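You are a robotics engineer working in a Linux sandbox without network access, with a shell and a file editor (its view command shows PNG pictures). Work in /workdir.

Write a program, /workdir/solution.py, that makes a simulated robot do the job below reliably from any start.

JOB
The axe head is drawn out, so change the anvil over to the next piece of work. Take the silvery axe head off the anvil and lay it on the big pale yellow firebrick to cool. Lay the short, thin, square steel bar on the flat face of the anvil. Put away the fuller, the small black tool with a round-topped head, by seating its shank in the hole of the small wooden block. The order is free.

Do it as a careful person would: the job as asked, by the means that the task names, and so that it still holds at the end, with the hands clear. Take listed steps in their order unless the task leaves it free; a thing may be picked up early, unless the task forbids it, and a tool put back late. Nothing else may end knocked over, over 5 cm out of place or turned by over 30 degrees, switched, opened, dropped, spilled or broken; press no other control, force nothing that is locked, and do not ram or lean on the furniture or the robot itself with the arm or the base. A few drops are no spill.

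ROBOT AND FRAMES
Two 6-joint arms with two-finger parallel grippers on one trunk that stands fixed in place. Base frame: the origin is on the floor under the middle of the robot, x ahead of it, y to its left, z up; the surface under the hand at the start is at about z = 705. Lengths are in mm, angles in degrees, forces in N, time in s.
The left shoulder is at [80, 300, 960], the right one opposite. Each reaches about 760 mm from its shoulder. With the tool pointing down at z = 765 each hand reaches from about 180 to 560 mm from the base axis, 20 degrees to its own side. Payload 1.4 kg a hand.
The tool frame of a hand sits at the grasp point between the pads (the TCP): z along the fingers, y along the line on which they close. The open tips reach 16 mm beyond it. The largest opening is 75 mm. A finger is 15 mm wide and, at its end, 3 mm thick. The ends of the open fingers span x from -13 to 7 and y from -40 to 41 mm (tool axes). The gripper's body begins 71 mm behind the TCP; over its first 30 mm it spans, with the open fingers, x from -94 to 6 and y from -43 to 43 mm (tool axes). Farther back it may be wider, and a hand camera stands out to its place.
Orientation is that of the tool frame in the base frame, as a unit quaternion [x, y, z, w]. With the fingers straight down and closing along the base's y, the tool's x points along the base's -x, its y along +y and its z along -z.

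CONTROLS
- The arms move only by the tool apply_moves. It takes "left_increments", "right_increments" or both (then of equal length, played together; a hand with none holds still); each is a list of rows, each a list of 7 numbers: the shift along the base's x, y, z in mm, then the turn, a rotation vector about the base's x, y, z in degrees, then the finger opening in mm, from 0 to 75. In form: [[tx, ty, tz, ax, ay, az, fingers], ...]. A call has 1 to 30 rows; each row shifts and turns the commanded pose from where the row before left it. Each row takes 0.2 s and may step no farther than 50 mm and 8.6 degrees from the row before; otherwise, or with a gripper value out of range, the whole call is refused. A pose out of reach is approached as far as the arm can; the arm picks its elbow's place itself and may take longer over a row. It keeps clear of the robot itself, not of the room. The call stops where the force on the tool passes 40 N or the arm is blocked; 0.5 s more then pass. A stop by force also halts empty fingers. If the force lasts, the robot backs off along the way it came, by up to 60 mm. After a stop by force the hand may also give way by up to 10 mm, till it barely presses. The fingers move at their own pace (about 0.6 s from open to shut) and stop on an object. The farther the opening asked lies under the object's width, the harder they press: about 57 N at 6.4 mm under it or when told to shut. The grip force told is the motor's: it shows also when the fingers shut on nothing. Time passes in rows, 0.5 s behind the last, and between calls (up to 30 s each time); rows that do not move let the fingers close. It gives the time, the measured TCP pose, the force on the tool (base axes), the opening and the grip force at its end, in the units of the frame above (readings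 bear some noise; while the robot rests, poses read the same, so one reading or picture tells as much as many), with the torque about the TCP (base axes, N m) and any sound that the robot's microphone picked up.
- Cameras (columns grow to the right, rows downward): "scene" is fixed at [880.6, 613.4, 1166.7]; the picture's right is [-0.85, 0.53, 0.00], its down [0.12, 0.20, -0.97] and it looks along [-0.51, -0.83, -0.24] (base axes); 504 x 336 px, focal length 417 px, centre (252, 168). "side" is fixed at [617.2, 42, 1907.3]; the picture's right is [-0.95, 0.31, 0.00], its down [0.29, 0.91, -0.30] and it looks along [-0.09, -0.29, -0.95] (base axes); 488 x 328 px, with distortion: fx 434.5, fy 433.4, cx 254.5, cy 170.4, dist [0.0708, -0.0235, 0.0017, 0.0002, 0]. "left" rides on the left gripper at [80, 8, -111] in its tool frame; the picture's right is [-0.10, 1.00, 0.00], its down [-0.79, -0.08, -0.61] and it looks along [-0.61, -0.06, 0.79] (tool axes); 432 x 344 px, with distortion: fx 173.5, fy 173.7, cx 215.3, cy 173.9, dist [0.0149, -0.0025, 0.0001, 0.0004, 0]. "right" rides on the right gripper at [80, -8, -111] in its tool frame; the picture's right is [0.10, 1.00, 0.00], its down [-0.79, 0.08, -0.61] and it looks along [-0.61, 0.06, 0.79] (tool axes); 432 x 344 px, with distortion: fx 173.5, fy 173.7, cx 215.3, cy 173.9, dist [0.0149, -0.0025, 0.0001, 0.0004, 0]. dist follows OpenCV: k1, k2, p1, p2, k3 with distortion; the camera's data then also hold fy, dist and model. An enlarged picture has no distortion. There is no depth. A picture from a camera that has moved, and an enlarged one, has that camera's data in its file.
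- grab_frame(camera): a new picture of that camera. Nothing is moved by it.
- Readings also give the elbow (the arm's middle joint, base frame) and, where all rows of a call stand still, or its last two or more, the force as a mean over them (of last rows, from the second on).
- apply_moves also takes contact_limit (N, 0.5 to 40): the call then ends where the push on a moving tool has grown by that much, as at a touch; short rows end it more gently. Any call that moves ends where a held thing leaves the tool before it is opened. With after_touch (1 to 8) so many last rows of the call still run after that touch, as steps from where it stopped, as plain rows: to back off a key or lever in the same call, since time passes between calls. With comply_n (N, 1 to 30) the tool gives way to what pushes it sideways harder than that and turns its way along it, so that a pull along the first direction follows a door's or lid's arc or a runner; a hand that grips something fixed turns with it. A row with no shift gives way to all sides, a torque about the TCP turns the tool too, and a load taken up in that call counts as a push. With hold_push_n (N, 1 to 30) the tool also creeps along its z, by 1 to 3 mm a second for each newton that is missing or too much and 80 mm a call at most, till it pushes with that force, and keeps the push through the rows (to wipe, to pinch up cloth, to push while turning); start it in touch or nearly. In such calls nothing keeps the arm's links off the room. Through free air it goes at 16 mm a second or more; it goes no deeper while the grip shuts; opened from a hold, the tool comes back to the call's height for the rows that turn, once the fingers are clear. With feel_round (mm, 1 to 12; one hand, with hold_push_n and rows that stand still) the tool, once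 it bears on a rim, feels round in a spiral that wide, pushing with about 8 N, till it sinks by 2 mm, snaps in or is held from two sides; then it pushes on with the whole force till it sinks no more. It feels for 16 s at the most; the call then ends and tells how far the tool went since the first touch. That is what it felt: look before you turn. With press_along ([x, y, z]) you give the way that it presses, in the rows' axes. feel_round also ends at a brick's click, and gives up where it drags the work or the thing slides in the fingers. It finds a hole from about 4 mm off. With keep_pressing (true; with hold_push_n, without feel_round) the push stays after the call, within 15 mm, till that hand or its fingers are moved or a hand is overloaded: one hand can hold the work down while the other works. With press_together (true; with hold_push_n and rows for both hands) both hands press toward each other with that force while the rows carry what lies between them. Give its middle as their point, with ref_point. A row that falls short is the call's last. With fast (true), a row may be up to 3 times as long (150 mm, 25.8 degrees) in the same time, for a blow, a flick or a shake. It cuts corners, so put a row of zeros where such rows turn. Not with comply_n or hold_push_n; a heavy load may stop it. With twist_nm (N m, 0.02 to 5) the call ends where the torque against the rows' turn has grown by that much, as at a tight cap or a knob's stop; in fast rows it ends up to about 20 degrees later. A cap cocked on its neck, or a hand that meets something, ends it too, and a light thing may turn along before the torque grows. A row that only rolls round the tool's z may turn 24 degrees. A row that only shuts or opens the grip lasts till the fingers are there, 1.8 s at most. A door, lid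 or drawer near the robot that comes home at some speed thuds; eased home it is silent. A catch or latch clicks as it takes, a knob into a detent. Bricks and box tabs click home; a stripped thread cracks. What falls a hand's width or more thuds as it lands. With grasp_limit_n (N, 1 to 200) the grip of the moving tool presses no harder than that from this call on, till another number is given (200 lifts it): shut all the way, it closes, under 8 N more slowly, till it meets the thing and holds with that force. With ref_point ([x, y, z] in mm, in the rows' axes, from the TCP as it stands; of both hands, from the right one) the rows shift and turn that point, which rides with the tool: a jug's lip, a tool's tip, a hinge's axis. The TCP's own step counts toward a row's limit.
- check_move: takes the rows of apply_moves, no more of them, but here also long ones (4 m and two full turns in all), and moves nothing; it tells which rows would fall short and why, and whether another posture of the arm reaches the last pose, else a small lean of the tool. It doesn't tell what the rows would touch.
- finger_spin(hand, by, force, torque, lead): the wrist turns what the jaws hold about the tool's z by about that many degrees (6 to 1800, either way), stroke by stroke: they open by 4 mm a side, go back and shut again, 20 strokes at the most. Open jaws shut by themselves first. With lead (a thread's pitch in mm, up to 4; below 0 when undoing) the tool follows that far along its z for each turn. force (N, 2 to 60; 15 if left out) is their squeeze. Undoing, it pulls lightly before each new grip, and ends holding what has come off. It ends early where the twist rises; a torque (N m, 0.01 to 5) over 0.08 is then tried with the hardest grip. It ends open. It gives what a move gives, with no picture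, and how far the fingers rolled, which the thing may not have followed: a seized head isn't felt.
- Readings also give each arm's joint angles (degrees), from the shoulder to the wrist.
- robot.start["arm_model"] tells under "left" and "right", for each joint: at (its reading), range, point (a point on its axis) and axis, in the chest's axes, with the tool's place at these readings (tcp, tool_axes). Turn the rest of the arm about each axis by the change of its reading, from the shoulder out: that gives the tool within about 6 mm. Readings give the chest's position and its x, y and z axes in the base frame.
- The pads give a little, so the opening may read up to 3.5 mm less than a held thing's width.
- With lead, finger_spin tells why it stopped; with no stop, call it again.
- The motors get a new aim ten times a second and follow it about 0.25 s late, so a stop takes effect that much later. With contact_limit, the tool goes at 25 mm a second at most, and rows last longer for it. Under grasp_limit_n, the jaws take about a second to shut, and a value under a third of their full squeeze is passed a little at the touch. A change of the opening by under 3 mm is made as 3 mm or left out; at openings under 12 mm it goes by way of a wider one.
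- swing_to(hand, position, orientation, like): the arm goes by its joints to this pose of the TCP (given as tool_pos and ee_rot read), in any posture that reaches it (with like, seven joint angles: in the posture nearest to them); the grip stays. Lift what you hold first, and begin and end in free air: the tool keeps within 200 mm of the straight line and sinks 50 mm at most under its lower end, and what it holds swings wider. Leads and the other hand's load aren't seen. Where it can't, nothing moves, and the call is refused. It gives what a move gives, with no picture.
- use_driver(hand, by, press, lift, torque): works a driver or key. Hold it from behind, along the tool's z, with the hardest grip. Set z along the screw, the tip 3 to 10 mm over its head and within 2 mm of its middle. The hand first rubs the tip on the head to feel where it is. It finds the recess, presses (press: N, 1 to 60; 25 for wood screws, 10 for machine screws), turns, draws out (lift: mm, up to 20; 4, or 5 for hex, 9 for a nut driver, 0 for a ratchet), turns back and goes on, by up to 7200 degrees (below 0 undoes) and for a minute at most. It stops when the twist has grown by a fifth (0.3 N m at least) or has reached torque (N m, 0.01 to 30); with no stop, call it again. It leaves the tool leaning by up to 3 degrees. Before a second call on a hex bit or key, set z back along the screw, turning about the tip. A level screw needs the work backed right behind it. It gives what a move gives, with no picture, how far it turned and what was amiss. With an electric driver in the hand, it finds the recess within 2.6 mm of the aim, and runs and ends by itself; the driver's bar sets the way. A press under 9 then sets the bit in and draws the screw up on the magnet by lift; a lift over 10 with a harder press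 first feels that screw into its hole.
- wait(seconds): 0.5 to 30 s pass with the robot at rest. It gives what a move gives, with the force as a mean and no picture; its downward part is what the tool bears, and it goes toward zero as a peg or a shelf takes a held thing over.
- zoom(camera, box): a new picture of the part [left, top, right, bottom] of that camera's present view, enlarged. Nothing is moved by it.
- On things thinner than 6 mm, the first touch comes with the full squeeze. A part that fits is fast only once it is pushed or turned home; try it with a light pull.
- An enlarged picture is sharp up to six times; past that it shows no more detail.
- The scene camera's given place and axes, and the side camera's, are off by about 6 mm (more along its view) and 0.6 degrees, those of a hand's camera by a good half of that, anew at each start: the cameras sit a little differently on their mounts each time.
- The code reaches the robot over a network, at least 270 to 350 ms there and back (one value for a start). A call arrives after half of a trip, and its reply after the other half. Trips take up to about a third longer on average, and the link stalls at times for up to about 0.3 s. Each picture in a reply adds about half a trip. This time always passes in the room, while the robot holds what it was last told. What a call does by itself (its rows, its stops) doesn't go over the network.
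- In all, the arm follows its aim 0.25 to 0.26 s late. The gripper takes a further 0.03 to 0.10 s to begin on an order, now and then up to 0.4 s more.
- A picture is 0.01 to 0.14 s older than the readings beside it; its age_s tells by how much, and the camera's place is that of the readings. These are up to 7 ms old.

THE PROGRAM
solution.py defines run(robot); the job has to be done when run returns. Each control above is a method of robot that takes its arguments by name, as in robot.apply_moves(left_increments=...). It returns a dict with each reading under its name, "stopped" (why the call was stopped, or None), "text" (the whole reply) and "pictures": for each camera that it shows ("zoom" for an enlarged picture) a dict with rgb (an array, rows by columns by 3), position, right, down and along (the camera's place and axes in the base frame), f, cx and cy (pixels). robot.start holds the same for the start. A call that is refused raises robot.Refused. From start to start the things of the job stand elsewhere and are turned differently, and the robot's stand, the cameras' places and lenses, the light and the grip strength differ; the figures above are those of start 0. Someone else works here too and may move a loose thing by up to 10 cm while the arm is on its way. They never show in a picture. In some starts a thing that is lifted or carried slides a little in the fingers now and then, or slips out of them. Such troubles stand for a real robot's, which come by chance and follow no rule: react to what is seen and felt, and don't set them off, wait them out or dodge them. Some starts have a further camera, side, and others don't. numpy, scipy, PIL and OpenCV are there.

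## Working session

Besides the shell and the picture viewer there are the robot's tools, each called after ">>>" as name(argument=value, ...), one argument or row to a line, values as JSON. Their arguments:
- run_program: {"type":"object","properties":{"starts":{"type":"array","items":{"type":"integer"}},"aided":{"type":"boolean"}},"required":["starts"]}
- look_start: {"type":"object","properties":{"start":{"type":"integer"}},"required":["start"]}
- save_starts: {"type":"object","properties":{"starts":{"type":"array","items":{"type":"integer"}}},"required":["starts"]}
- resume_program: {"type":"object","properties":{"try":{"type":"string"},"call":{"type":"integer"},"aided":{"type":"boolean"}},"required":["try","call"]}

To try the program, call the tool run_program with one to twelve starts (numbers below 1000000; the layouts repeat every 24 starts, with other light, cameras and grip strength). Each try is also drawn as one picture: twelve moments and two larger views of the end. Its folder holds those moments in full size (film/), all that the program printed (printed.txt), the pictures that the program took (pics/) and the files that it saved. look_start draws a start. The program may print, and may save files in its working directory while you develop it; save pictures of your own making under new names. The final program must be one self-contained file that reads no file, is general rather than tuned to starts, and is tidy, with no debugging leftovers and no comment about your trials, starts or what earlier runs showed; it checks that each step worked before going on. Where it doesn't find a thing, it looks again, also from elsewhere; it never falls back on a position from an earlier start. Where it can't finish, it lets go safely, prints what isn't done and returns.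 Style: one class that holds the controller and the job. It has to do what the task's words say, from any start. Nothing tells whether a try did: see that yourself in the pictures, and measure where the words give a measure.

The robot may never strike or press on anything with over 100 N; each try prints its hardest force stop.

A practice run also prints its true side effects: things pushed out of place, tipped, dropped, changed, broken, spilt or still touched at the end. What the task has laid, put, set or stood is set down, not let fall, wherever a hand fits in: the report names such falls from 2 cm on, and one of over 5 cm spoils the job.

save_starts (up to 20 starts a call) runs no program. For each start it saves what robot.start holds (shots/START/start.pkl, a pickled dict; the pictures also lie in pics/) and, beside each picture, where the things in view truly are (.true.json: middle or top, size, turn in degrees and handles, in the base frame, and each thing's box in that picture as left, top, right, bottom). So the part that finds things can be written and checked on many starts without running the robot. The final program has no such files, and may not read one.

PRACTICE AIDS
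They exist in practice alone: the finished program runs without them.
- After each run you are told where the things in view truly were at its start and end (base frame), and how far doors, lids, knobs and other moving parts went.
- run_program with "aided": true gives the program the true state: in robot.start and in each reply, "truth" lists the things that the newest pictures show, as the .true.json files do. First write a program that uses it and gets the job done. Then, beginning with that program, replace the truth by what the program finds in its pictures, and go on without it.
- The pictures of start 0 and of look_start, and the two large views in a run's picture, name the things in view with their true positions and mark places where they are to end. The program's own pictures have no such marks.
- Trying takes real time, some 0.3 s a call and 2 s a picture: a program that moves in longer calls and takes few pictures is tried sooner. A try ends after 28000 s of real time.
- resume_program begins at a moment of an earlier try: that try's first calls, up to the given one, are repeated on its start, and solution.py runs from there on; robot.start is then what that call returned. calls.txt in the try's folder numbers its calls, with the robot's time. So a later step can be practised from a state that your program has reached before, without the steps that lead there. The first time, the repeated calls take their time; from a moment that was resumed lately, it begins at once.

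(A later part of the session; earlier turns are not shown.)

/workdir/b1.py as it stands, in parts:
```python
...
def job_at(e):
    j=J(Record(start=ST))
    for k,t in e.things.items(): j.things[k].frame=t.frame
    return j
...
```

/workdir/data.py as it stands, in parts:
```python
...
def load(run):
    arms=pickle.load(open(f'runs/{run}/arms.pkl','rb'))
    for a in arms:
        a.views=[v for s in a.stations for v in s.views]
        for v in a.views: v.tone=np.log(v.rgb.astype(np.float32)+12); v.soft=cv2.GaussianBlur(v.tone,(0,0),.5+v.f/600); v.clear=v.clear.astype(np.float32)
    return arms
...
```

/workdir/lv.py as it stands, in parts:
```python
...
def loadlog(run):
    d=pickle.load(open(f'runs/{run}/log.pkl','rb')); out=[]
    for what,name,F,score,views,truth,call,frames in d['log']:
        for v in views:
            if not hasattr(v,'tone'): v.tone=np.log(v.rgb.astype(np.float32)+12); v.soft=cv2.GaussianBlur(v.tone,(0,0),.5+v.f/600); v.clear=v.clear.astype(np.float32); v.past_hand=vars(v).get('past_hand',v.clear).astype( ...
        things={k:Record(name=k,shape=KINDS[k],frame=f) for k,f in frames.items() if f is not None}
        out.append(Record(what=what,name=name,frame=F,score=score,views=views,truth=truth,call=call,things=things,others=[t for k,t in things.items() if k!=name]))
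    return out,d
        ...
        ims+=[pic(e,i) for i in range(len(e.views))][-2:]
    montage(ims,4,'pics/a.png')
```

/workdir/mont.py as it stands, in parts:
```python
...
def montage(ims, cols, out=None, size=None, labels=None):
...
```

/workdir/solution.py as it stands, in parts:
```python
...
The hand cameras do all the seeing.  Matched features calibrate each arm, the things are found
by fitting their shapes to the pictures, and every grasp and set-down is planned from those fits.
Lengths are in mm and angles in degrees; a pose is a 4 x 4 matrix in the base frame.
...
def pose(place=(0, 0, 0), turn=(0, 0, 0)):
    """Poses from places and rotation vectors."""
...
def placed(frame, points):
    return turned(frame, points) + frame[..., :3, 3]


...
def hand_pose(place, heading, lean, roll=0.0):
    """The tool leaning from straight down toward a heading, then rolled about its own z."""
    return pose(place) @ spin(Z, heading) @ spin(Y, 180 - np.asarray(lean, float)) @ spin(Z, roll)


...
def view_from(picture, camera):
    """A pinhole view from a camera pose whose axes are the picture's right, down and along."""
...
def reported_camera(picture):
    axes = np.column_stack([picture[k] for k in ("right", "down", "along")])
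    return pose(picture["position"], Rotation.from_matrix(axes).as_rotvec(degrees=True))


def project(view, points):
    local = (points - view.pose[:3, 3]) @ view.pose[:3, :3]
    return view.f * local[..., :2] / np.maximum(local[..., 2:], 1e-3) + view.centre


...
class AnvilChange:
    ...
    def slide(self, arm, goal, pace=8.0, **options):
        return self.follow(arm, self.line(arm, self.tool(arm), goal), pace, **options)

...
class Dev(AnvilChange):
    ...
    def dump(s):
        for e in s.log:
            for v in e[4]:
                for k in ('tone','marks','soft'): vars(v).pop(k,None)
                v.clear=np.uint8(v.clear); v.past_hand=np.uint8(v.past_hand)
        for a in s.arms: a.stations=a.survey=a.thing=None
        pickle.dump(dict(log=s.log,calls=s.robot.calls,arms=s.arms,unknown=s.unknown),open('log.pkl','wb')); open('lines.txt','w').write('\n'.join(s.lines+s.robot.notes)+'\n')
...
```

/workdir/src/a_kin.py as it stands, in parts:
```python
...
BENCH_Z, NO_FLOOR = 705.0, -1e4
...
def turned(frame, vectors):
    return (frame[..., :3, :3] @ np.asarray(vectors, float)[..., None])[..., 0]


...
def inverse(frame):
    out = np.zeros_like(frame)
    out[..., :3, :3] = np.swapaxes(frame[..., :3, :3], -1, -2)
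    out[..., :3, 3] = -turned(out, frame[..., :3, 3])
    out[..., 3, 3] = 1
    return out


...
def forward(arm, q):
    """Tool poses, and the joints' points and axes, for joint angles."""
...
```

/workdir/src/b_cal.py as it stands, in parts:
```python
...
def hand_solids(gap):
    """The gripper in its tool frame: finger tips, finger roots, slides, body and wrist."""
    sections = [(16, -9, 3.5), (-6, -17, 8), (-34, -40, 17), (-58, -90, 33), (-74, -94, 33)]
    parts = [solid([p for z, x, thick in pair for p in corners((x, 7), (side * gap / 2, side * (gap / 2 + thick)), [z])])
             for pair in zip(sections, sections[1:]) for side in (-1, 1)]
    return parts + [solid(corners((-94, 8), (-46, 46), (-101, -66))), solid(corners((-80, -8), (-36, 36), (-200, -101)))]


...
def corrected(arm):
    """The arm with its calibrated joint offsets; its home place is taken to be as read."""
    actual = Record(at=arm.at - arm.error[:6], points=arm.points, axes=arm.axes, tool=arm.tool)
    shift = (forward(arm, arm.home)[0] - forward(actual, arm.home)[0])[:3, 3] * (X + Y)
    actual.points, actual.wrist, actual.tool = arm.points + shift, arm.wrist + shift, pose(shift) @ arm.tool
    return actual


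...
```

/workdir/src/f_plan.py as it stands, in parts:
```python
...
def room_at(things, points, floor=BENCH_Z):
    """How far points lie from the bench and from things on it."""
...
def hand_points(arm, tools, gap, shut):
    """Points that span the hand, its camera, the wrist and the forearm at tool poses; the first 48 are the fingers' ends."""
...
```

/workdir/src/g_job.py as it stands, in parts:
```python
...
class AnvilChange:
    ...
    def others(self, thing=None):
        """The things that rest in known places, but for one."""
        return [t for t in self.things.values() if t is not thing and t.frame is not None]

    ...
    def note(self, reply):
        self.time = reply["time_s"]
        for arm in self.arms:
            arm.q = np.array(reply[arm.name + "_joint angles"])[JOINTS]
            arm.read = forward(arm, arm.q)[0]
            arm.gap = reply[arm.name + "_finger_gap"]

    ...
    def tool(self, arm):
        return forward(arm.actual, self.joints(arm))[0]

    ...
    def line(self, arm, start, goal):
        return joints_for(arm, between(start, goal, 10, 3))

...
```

```bash
cd /workdir && cat > g2.py <<'EOF'
exec(open('b1.py').read().split("\nif __name__")[0])
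np.set_printoptions(precision=0,suppress=True,linewidth=200)
log,d=loadlog(sys.argv[1])
for i,(n,k,r) in enumerate(d['calls'],1):
    if any(a<=i<=b for a,b in [map(int,s.split('-')) for s in sys.argv[2:]]) and n=='apply_moves':
        e=[e for e in log if e.call<=i][-1]; j=job_at(e); h=int('left_increments' in k); arm=j.arms[h]; arm.error=d['arms'][h].error; arm.actual=corrected(arm); j.note(r)
        T=j.tool(arm); P=hand_points(arm,T[None],arm.gap,arm.gap)[0]; rows=np.array(k[arm.name+'_increments'])
        print(i,len(rows),'q',arm.q,'tool',T[:3,3],'z',(T[:3,2]*100),'sum',rows.sum(0)[:6],'F',np.array(r[arm.name+'_contact_force']),[(o.name,round(x.min()),int(x.argmin())) for o in j.others() for x in [room_at([o],P,NO_FLOOR)] if x.min()<25 and o.name!='bar'],(r['stopped'] or '')[30:90])
print(len(P))
EOF
python g2.py 026_start21 76-86 100-101 123-127 142-146 183-187
```

```text
76 17 q [-18.  71.  48.  40. 123.  44.] tool [ 577. -527.  753.] z [  6. -61. -79.] sum [  1. -23. -62.  -0.   0.   0.] F [1. 1. 1.] [('tin', 12, 53)] 
77 28 q [-19.  74.  44.  40. 122.  42.] tool [ 580. -538.  738.] z [  6. -61. -79.] sum [  1. -14. -23.  -0.  -0.   0.] F [ 3. -1. -0.] [('block', 21, 127), ('tin', 13, 53)]  the arm was blocked; the commanded pose is now the measured
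80 4 q [-19.  74.  44.  40. 122.  42.] tool [ 579. -537.  737.] z [  6. -61. -79.] sum [0. 0. 0. 0. 0. 0.] F [ 5. -2. -0.] [('block', 20, 127), ('tin', 16, 102)] 
81 22 q [-19.  75.  45.  38. 122.  41.] tool [ 575. -542.  725.] z [  5. -61. -79.] sum [ -7.  -4. -21.   0.   1.   0.] F [ 5. -2.  2.] [('block', 20, 126), ('tin', 10, 102)] 
82 4 q [-19.  75.  46.  37. 123.  41.] tool [ 574. -544.  726.] z [  5. -62. -79.] sum [0. 0. 0. 0. 0. 0.] F [ 7. -2.  2.] [('block', 19, 126), ('tin', 9, 102)] 
83 7 q [-19.  74.  46.  37. 123.  41.] tool [ 574. -544.  727.] z [  5. -62. -79.] sum [ 1. -2. 17. -1. -0. -0.] F [ 5. -2. -2.] [('block', 19, 126), ('tin', 9, 102)] 
84 30 q [-16.  70.  56.  36. 125.  49.] tool [ 562. -511.  728.] z [  2. -62. -78.] sum [-0. 74. -4.  1.  0. -0.] F [ 3. -9. -2.] [('block', 9, 125), ('tin', 13, 81)] 
85 3 q [-16.  70.  56.  36. 125.  49.] tool [ 562. -511.  728.] z [  2. -62. -78.] sum [-0.  1.  0.  0.  0. -0.] F [ 4. -9. -2.] [('block', 9, 125), ('tin', 13, 81)] 
86 3 q [-17.  70.  56.  36. 125.  49.] tool [ 560. -517.  727.] z [  2. -62. -78.] sum [-12. -41.  -4.  -1.  -1.  -4.] F [ 3. -1.  0.] [('block', 8, 125), ('tin', 9, 81)] 
100 17 q [-12.  60.  65.  40. 125.  56.] tool [ 553. -464.  770.] z [  3. -61. -79.] sum [  2. -23. -58.  -0.  -0.   0.] F [-8.  2.  6.] [] 
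101 29 q [-13.  62.  63.  36. 124.  54.] tool [ 571. -480.  766.] z [  8. -62. -78.] sum [  0. -14. -23.  -0.  -0.   0.] F [ 2. -1.  0.] [('tin', 20, 53)] : the arm was blocked; the commanded pose is now the measure
123 21 q [-19.  64.  68.  21. 114.  25.] tool [ 560. -520.  726.] z [ 18. -53. -83.] sum [ 0. -0. -4. -0.  0.  0.] F [-2.  0.  1.] [('block', 10, 127), ('tin', 10, 102)] 
124 4 q [-19.  64.  68.  21. 115.  25.] tool [ 561. -521.  726.] z [ 19. -53. -83.] sum [0. 0. 0. 0. 0. 0.] F [-2. -0.  2.] [('block', 10, 127), ('tin', 10, 102)] 
125 7 q [-19.  64.  68.  22. 115.  25.] tool [ 560. -522.  728.] z [ 18. -53. -83.] sum [ 4. -4. 19. -1. -1. -1.] F [ 3. -1. -2.] [('block', 11, 127), ('tin', 9, 102)] 
126 27 q [-16.  67.  60.  30. 115.  29.] tool [ 571. -499.  732.] z [ 15. -51. -85.] sum [24. 25. -2.  0. -0. -0.] F [-12.   2.   1.] [('block', 20, 127), ('anvil', 19, 82)] 
127 3 q [-16.  66.  61.  29. 115.  29.] tool [ 570. -499.  729.] z [ 16. -51. -85.] sum [-14.  -2.  -1.   1.   2.  -0.] F [ 7. -3. -2.] [('block', 17, 127), ('anvil', 19, 82)] 
142 21 q [-16.  66.  62.  37. 111.  34.] tool [ 544. -472.  726.] z [  6. -41. -91.] sum [ 0. -0. -4. -0.  0.  0.] F [-2.  0.  3.] [] 
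143 4 q [-16.  66.  62.  37. 111.  34.] tool [ 544. -472.  726.] z [  6. -41. -91.] sum [0. 0. 0. 0. 0. 0.] F [ 1. -0.  3.] [] 
144 7 q [-16.  65.  62.  38. 111.  34.] tool [ 542. -472.  728.] z [  5. -41. -91.] sum [ 6. -3. 18. -1. -1.  0.] F [-3.  1. -1.] [] 
145 30 q [-16.  70.  50.  57. 111.  34.] tool [ 518. -463.  747.] z [-11. -37. -92.] sum [22.  0. -2.  0.  0. -0.] F [-20.   5.   5.] [] 
146 8 q [-16.  70.  48.  60. 112.  36.] tool [ 514. -465.  752.] z [-14. -38. -92.] sum [ 2. -0.  0. -0. -0.  0.] F [ 8. -2. -1.] [('tin', 23, 81)]  the arm was blocked (forearm on something outside); the com
183 30 q [-17.  55.  87.   7. 108.  10.] tool [ 542. -484.  726.] z [ 32. -44. -84.] sum [  7. -10. -24.  -0.  -0.   0.] F [-3.  4.  8.] [('block', 13, 127), ('tub', 17, 125), ('tin', 18, 55)] 
185 4 q [-16.  55.  87.   6. 108.  10.] tool [ 545. -484.  726.] z [ 33. -44. -84.] sum [0. 0. 0. 0. 0. 0.] F [ 2.  0. -0.] [('block', 12, 127), ('tub', 19, 125)]  the force on the tool passed its limit at 40 N (the reading
187 24 q [-17.  56.  87.   4. 108.  10.] tool [ 549. -488.  723.] z [ 34. -45. -83.] sum [ -6.  -3. -25.   0.   1.  -1.] F [-3.  2. 10.] [('block', 6, 127), ('tub', 20, 125)] 
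139
```

```bash
cd /workdir && cat src/[a-g]_*.py > solution.py && cat >> solution.py <<'EOF'
def run(robot):
    import pickle
    job=AnvilChange(robot); arm=job.arms[1]; out=[]; job.say=lambda *a:None
    for place,heading,lean,roll in [((450,300,900),0,0,0),((450,300,900),0,0,-32),((450,300,900),0,0,58),((520,300,950),0,60,0),((450,250,900),-40,30,0)]:
        job.slide(arm,hand_pose(place,heading,lean,roll),25,shake=True)
        for cam in ('scene','side'):
            if cam not in robot.start['pictures']: continue
            p=robot.start['pictures'][cam]; v=view_from(p,reported_camera(p)); c=project(v,placed(job.tool(arm),(0,0,-130))); h=v.f*230/np.linalg.norm(v.pose[:3,3]-job.tool(arm)[:3,3])
            box=np.clip([c[0]-h*1.3,c[1]-h,c[0]+h*1.3,c[1]+h],0,[p['rgb'].shape[1],p['rgb'].shape[0]]*2)
            out.append((robot.zoom(camera=cam,box=[int(b) for b in box])['pictures']['zoom'],arm.q.copy(),job.tool(arm)))
    pickle.dump((out,arm),open('hand.pkl','wb'))
EOF
```

```text
(no output)
```

>>> run_program(
  starts=[0],
  aided=true,
)

```text
start 0: the program ran to its end; ended at 48 s after 18 calls; force stops 0; side effects: none; picture: runs/027_start0/film.png
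truly, at the start (base frame, mm): axe head forging middle [712.0, -406.0, 926.0], turned -169.0 degrees; yellow firebrick middle [495.0, -212.0, 737.0], turned -135.0 degrees; short square bar middle [580.0, -523.0, 711.0], turned -45.0 degrees; anvil face top [682.0, -401.0, 920.0], turned -79.0 degrees; bottom fuller middle [537.0, 14.0, 740.0], turned -90.0 degrees; hole in the wooden block top [460.0, -460.0, 714.0], turned -135.0 degrees; forge door middle [166.0, -732.0, 887.0], turned to 0.0 degrees (shut 0.0, open 100.0); cross-pein hammer middle [665.0, 326.0, 721.0], turned -135.0 degrees; lid middle [385.0, -541.0, 781.0], turned -135.0 degrees; borax tub middle [385.0, -541.0, 744.0], turned -135.0 degrees; beeswax tin middle [-99.0, -495.0, 716.0], turned -135.0 degrees; ball-pein hammer middle [154.0, -186.0, 717.0], turned -135.0 degrees; oil tin lid middle [477.0, -668.0, 910.0], turned -135.0 degrees; quench oil tin middle [477.0, -668.0, 800.0], turned -135.0 degrees; wax brush middle [-172.0, -557.0, 711.0], turned -50.0 degrees
truly, at the end (base frame, mm): axe head forging middle [712.0, -406.0, 926.0], turned -169.0 degrees; yellow firebrick middle [495.0, -212.0, 737.0], turned -135.0 degrees; short square bar middle [580.0, -523.0, 711.0], turned -45.0 degrees; anvil face top [682.0, -401.0, 920.0], turned -79.0 degrees; bottom fuller middle [537.0, 14.0, 740.0], turned -90.0 degrees; hole in the wooden block top [460.0, -460.0, 714.0], turned -135.0 degrees; forge door middle [166.0, -732.0, 887.0], turned to 0.0 degrees (shut 0.0, open 100.0); cross-pein hammer middle [665.0, 326.0, 721.0], turned -135.0 degrees; lid middle [385.0, -541.0, 781.0], turned -135.0 degrees; borax tub middle [385.0, -541.0, 744.0], turned -135.0 degrees; beeswax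 tin middle [-99.0, -495.0, 716.0], turned -135.0 degrees; ball-pein hammer middle [154.0, -186.0, 717.0], turned -135.0 degrees; oil tin lid middle [477.0, -668.0, 910.0], turned -135.0 degrees; quench oil tin middle [477.0, -668.0, 800.0], turned -135.0 degrees; wax brush middle [-172.0, -557.0, 711.0], turned -50.0 degrees; outside callipers middle [846.0, 382.0, 709.0], turned 45.0 degrees
truly, parts that move: forge door turns from 0 (shut) to 100 (open) degrees: 0 at the start, 0 to 0 on the way, 0 at the end
```

```bash
cd /workdir && cat > v2.py <<'EOF'
exec(open('lv.py').read().split("if __name__")[0])
out,arm=pickle.load(open('runs/027_start0/hand.pkl','rb')); ims=[]
for p,q,T in out:
    v=view_from(p,reported_camera(p)); im=np.uint8(255*(v.rgb/255)**.55).copy(); k=2; im=cv2.resize(im,None,fx=k,fy=k)
    for s in hand_solids(75):
        for a,b in np.int32(project(v,placed(T,s.ends))*k): cv2.line(im,tuple(a),tuple(b),(0,255,0),1)
    for c in np.int32(project(v,hand_points(arm,T[None],75,75)[0][-19:])*k): cv2.circle(im,tuple(c),3,(255,0,0),-1)
    for c in np.int32(project(v,forward(arm,q)[1][2:])*k): cv2.circle(im,tuple(c),4,(255,255,0),-1)
    ims.append(cv2.resize(im,(600,460),interpolation=cv2.INTER_AREA))
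montage(ims[0::2]+ims[1:2],3,'pics/a.png')
EOF
python v2.py
```

```text
(no output)
```

View /workdir/pics/a.png

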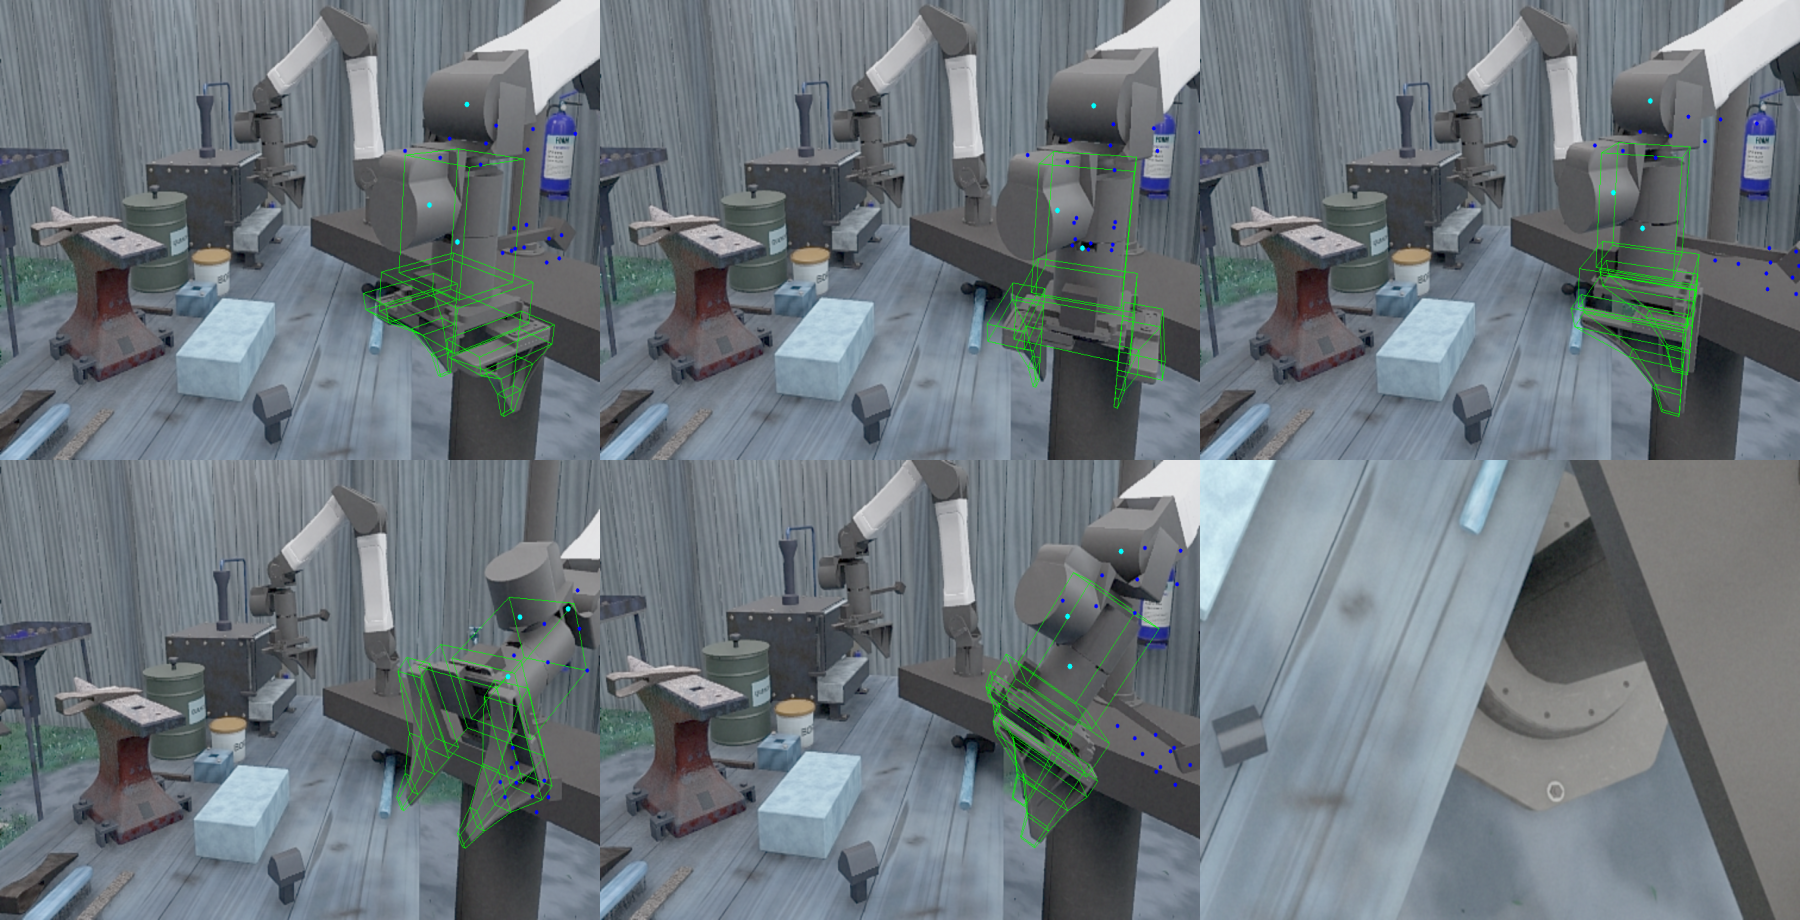

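```bash
cd /workdir && cat > v3.py <<'EOF'
exec(open('lv.py').read().split("if __name__")[0])
out,arm=pickle.load(open('runs/027_start0/hand.pkl','rb')); ims=[]
p,q,T=out[0]; _,J,A=forward(arm,q); print(placed(inverse(T),J[3:]).round(), turned(inverse(T),A[3:]).round(2), placed(inverse(T),placed(T@inverse(arm.tool),arm.wrist)))
for p,q,T in out[0::2]:
    v=view_from(p,reported_camera(p)); im=np.uint8(255*(v.rgb/255)**.55).copy(); k=2; im=cv2.resize(im,None,fx=k,fy=k)
    _,J,A=forward(arm,q); z=T[:3,2]; s=np.cross(A[4],z)
    for along,col in ((-40,(0,255,0)),(40,(255,0,0))):
        for a in range(0,360,20): cv2.circle(im,tuple(np.int32(project(v,J[4]+along*A[4]+33*(np.cos(np.radians(a))*z+np.sin(np.radians(a))*s))*k)),2,col,-1)
    for along in (-38,38):
        for a in range(0,360,20): cv2.circle(im,tuple(np.int32(project(v,J[3]+along*A[3]+33*(np.cos(np.radians(a))*A[4]+np.sin(np.radians(a))*np.cross(A[3],A[4])))*k)),2,(255,255,0),-1)
    c=np.int32(project(v,J[4])*k); im=cv2.copyMakeBorder(im,400,400,400,400,0)[c[1]+100:c[1]+700,c[0]+100:c[0]+700]
    ims.append(cv2.resize(im,(450,450),interpolation=cv2.INTER_AREA))
montage([ims[i] for i in (0,2,3,4)],4,'pics/a.png')
EOF
python v3.py
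```

```text
[[ -44.   -0. -241.]
 [ -84.    0. -167.]
 [ -44.   -0. -131.]] [[ 0.  1. -0.]
 [-1.  0. -0.]
 [ 0. -0. -1.]] [ -44.05    0.02 -166.31]
```

View /workdir/pics/a.png

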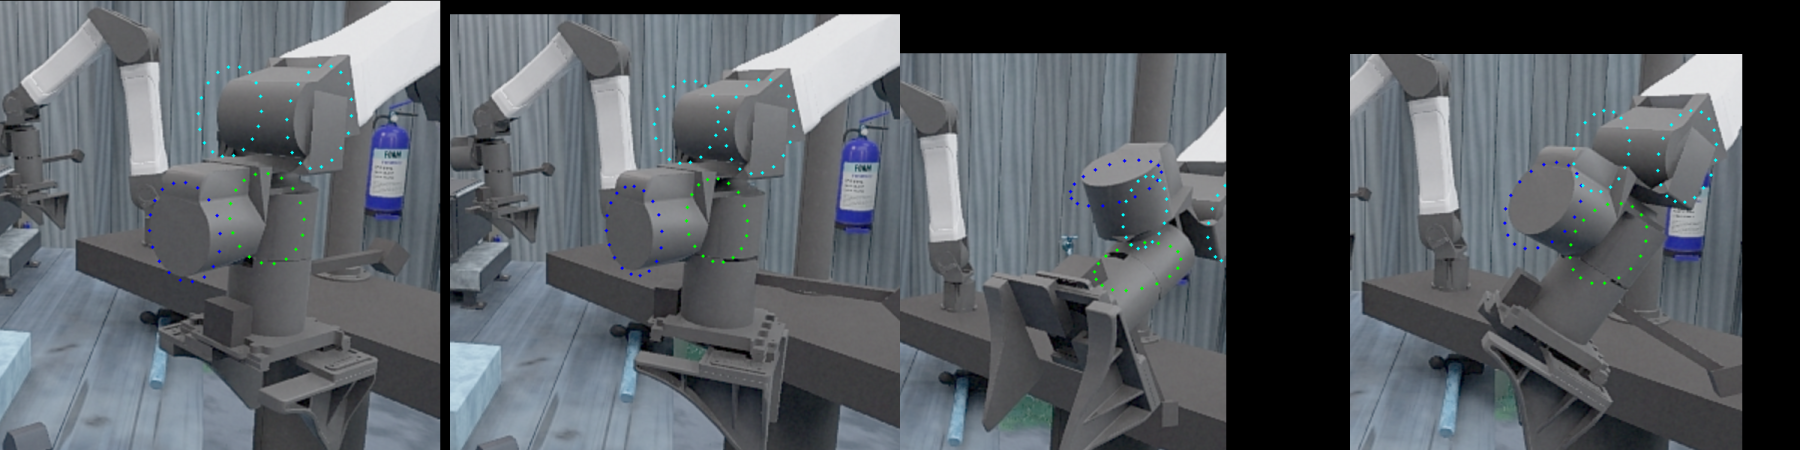

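```bash
cd /workdir && wc -l src/*.py dev.py && cat src/f_plan.py
```

```text
  192 src/a_kin.py
  194 src/b_cal.py
   82 src/c_fit.py
  101 src/d_things.py
  140 src/e_find.py
   96 src/f_plan.py
  658 src/g_job.py
   45 dev.py
 1508 total


# ---------------------------------------------------------------- room to move

def carve(views, things):
    """An upper bound on the height of whatever stands on the bench, from where bare wood is seen."""
    points = grid(MAP_LOW, MAP_HIGH, MAP_STEP)
    depths = []
    for view in views:
        bare = cv2.medianBlur(np.uint8(likeness(view, BARE_WOOD) > 0.45), 5)
        depth = np.float32(bare * 1e4)
        for thing in things:
            covered = cv2.dilate(shadow_of(view, thing.shape.body, thing.frame), np.ones((5, 5))) > bare
            depth[covered] = 1e4 if thing.shape.grips else np.linalg.norm(middle_of(thing) - view.pose[:3, 3])
        depths.append(depth * (view.clear > 0.9))
    heights = np.full(points.shape[:2], BENCH_Z + ANVIL_TOP - 20, np.float32)
    for level in np.arange(heights.max(), BENCH_Z, -10):
        for view, depth in zip(views, depths):
            spots = points + level * Z
            heights[sample(depth, project(view, spots)) > np.linalg.norm(spots - view.pose[:3, 3], axis=-1)] = level - 10
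    return np.maximum(ndimage.grey_opening(heights, 2), BENCH_Z)


def room_at(things, points, floor=BENCH_Z):
    """How far points lie from the bench and from things on it."""
    room = points[..., 2] - floor
    for thing in things:
        near = np.linalg.norm(points - middle_of(thing), axis=-1) < thing.shape.radius + 100
        local = (points[near] - thing.frame[:3, 3]) @ thing.frame[:3, :3]
        room[near] = np.minimum(room[near], depth_outside(thing.shape.body, local))
    return room


def propped(shape, frame, things):
    """Whether one of some things lies close under a shape."""
    room, lowered = (room_at(things, placed(frame, shape.middles) - drop * Z, NO_FLOOR) for drop in (0, 14))
    return ((room > 0) & (lowered < 0)).any()


def clearance(heights, points):
    cells = np.clip(np.int32((points[..., :2] - MAP_LOW) / MAP_STEP + 0.5), 0, np.array(heights.shape) - 1)
    return points[..., 2] - heights[cells[..., 0], cells[..., 1]]


def middle_of(thing):
    return placed(thing.frame, thing.shape.middle)


def hand_points(arm, tools, gap, shut):
    """Points that span the hand, its camera, the wrist and the forearm at tool poses; the first 48 are the fingers' ends."""
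    parts = hand_solids(shut)[:2] + hand_solids(gap)
    points = np.concatenate([s.corners for s in parts] + [s.ends.mean(1) for s in parts[-2:]]
                            + [corners((70, 92), (-20, 20), (-122, -100)), corners((25, 45), [0], [-111])])
    points = points @ np.swapaxes(tools[:, :3, :3], -1, -2) + tools[:, None, :3, 3]
    _, joints, axes = forward(arm.actual, backward(arm.actual, tools))
    forearm = [joints[:, 3] + share * (joints[:, 2] - joints[:, 3]) + side * axes[:, 3] - 35 * Z
               for share, side in product((-0.12, 0.12, 0.4), (-42, 0, 42))]
    return np.concatenate([points, np.stack(forearm, 1)], axis=1)


def joint_margins(arm, tools):
    q = backward(arm.actual, tools)
    return np.minimum(q - arm.limits[:, 0], arm.limits[:, 1] - q), q


def joints_for(arm, tools):
    """Joint angles for tool poses; where one is out of reach, the tool leans as little as it must."""
    sideways = unit(np.cross(tools[:, :3, 3] - arm.base, Z))
    leans = np.array(sorted(np.arange(-45, 61, 1.5), key=abs))[:, None, None] * sideways
    margins, q = joint_margins(arm, nudged(tools, np.concatenate([0 * leans, leans], -1)))
    return q[np.minimum(margins.min(-1), 1.5).argmax(0), np.arange(len(tools))]


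def awkwardness(arm, tools, shape, things, heights):
    """What it costs to grasp or let go at tool poses; infinite where joints or things forbid it."""
    costs = np.full(tools.shape[:-2], np.inf)
    able = (tools[..., 2, 2] < -0.25) & (np.linalg.norm(tools[..., :3, 3] - arm.base, axis=-1) < 780)
    able &= placed(tools, arm.mount[:3, 3] - STAND_OFF * Z)[..., 0] > TRUNK_X
    for chunk in np.array_split(np.flatnonzero(able), able.sum() // 2000 + 1) if able.any() else ():
        some = tools.reshape(-1, 4, 4)[chunk]
        margins, q = joint_margins(arm, some)
        for other in (backed_off(some), pose(LIFT * Z) @ some):
            margins = np.minimum(margins, joint_margins(arm, other)[0])
        keep = (margins > MARGINS).all(1) & (q[:, 3] > WRIST_RAISED)
        some, q = some[keep], q[keep]
        points = hand_points(arm, some, shape.opening, shape.widths.min())
        room = room_at(things, points)
        tip_room, room = room[:, :48].min(1), room[:, 48:].min(1)
        back = (backed_off(some) - some)[:, None, :3, 3]
        for shift in (back / 2, back, back + 60 * Z, back + 120 * Z, 70 * Z):
            room = np.minimum(room, room_at(things, points[:, 48:] + shift).min(1))
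        cost = np.exp(-margins[keep] / [6, 6, 5, 6, 12, 8]) @ [4, 4, 3, 4, 4, 4]
        cost += ((q[:, 4] - 90) / 70) ** 2 + (q[:, 5] / 130) ** 2 + 5 * np.exp(-np.maximum(room, 0) / 7)
        cost += np.clip(10 - clearance(heights, points[:, 48:]), 0, 40).max(1) / 8 + np.maximum(-2 - tip_room, 0) / 2
        costs.flat[chunk[keep]] = np.where((tip_room > (-12 if arm.thing else -2)) & (room > 3) & (cost < MOST_STRAIN), cost, np.inf)
    return costs
```

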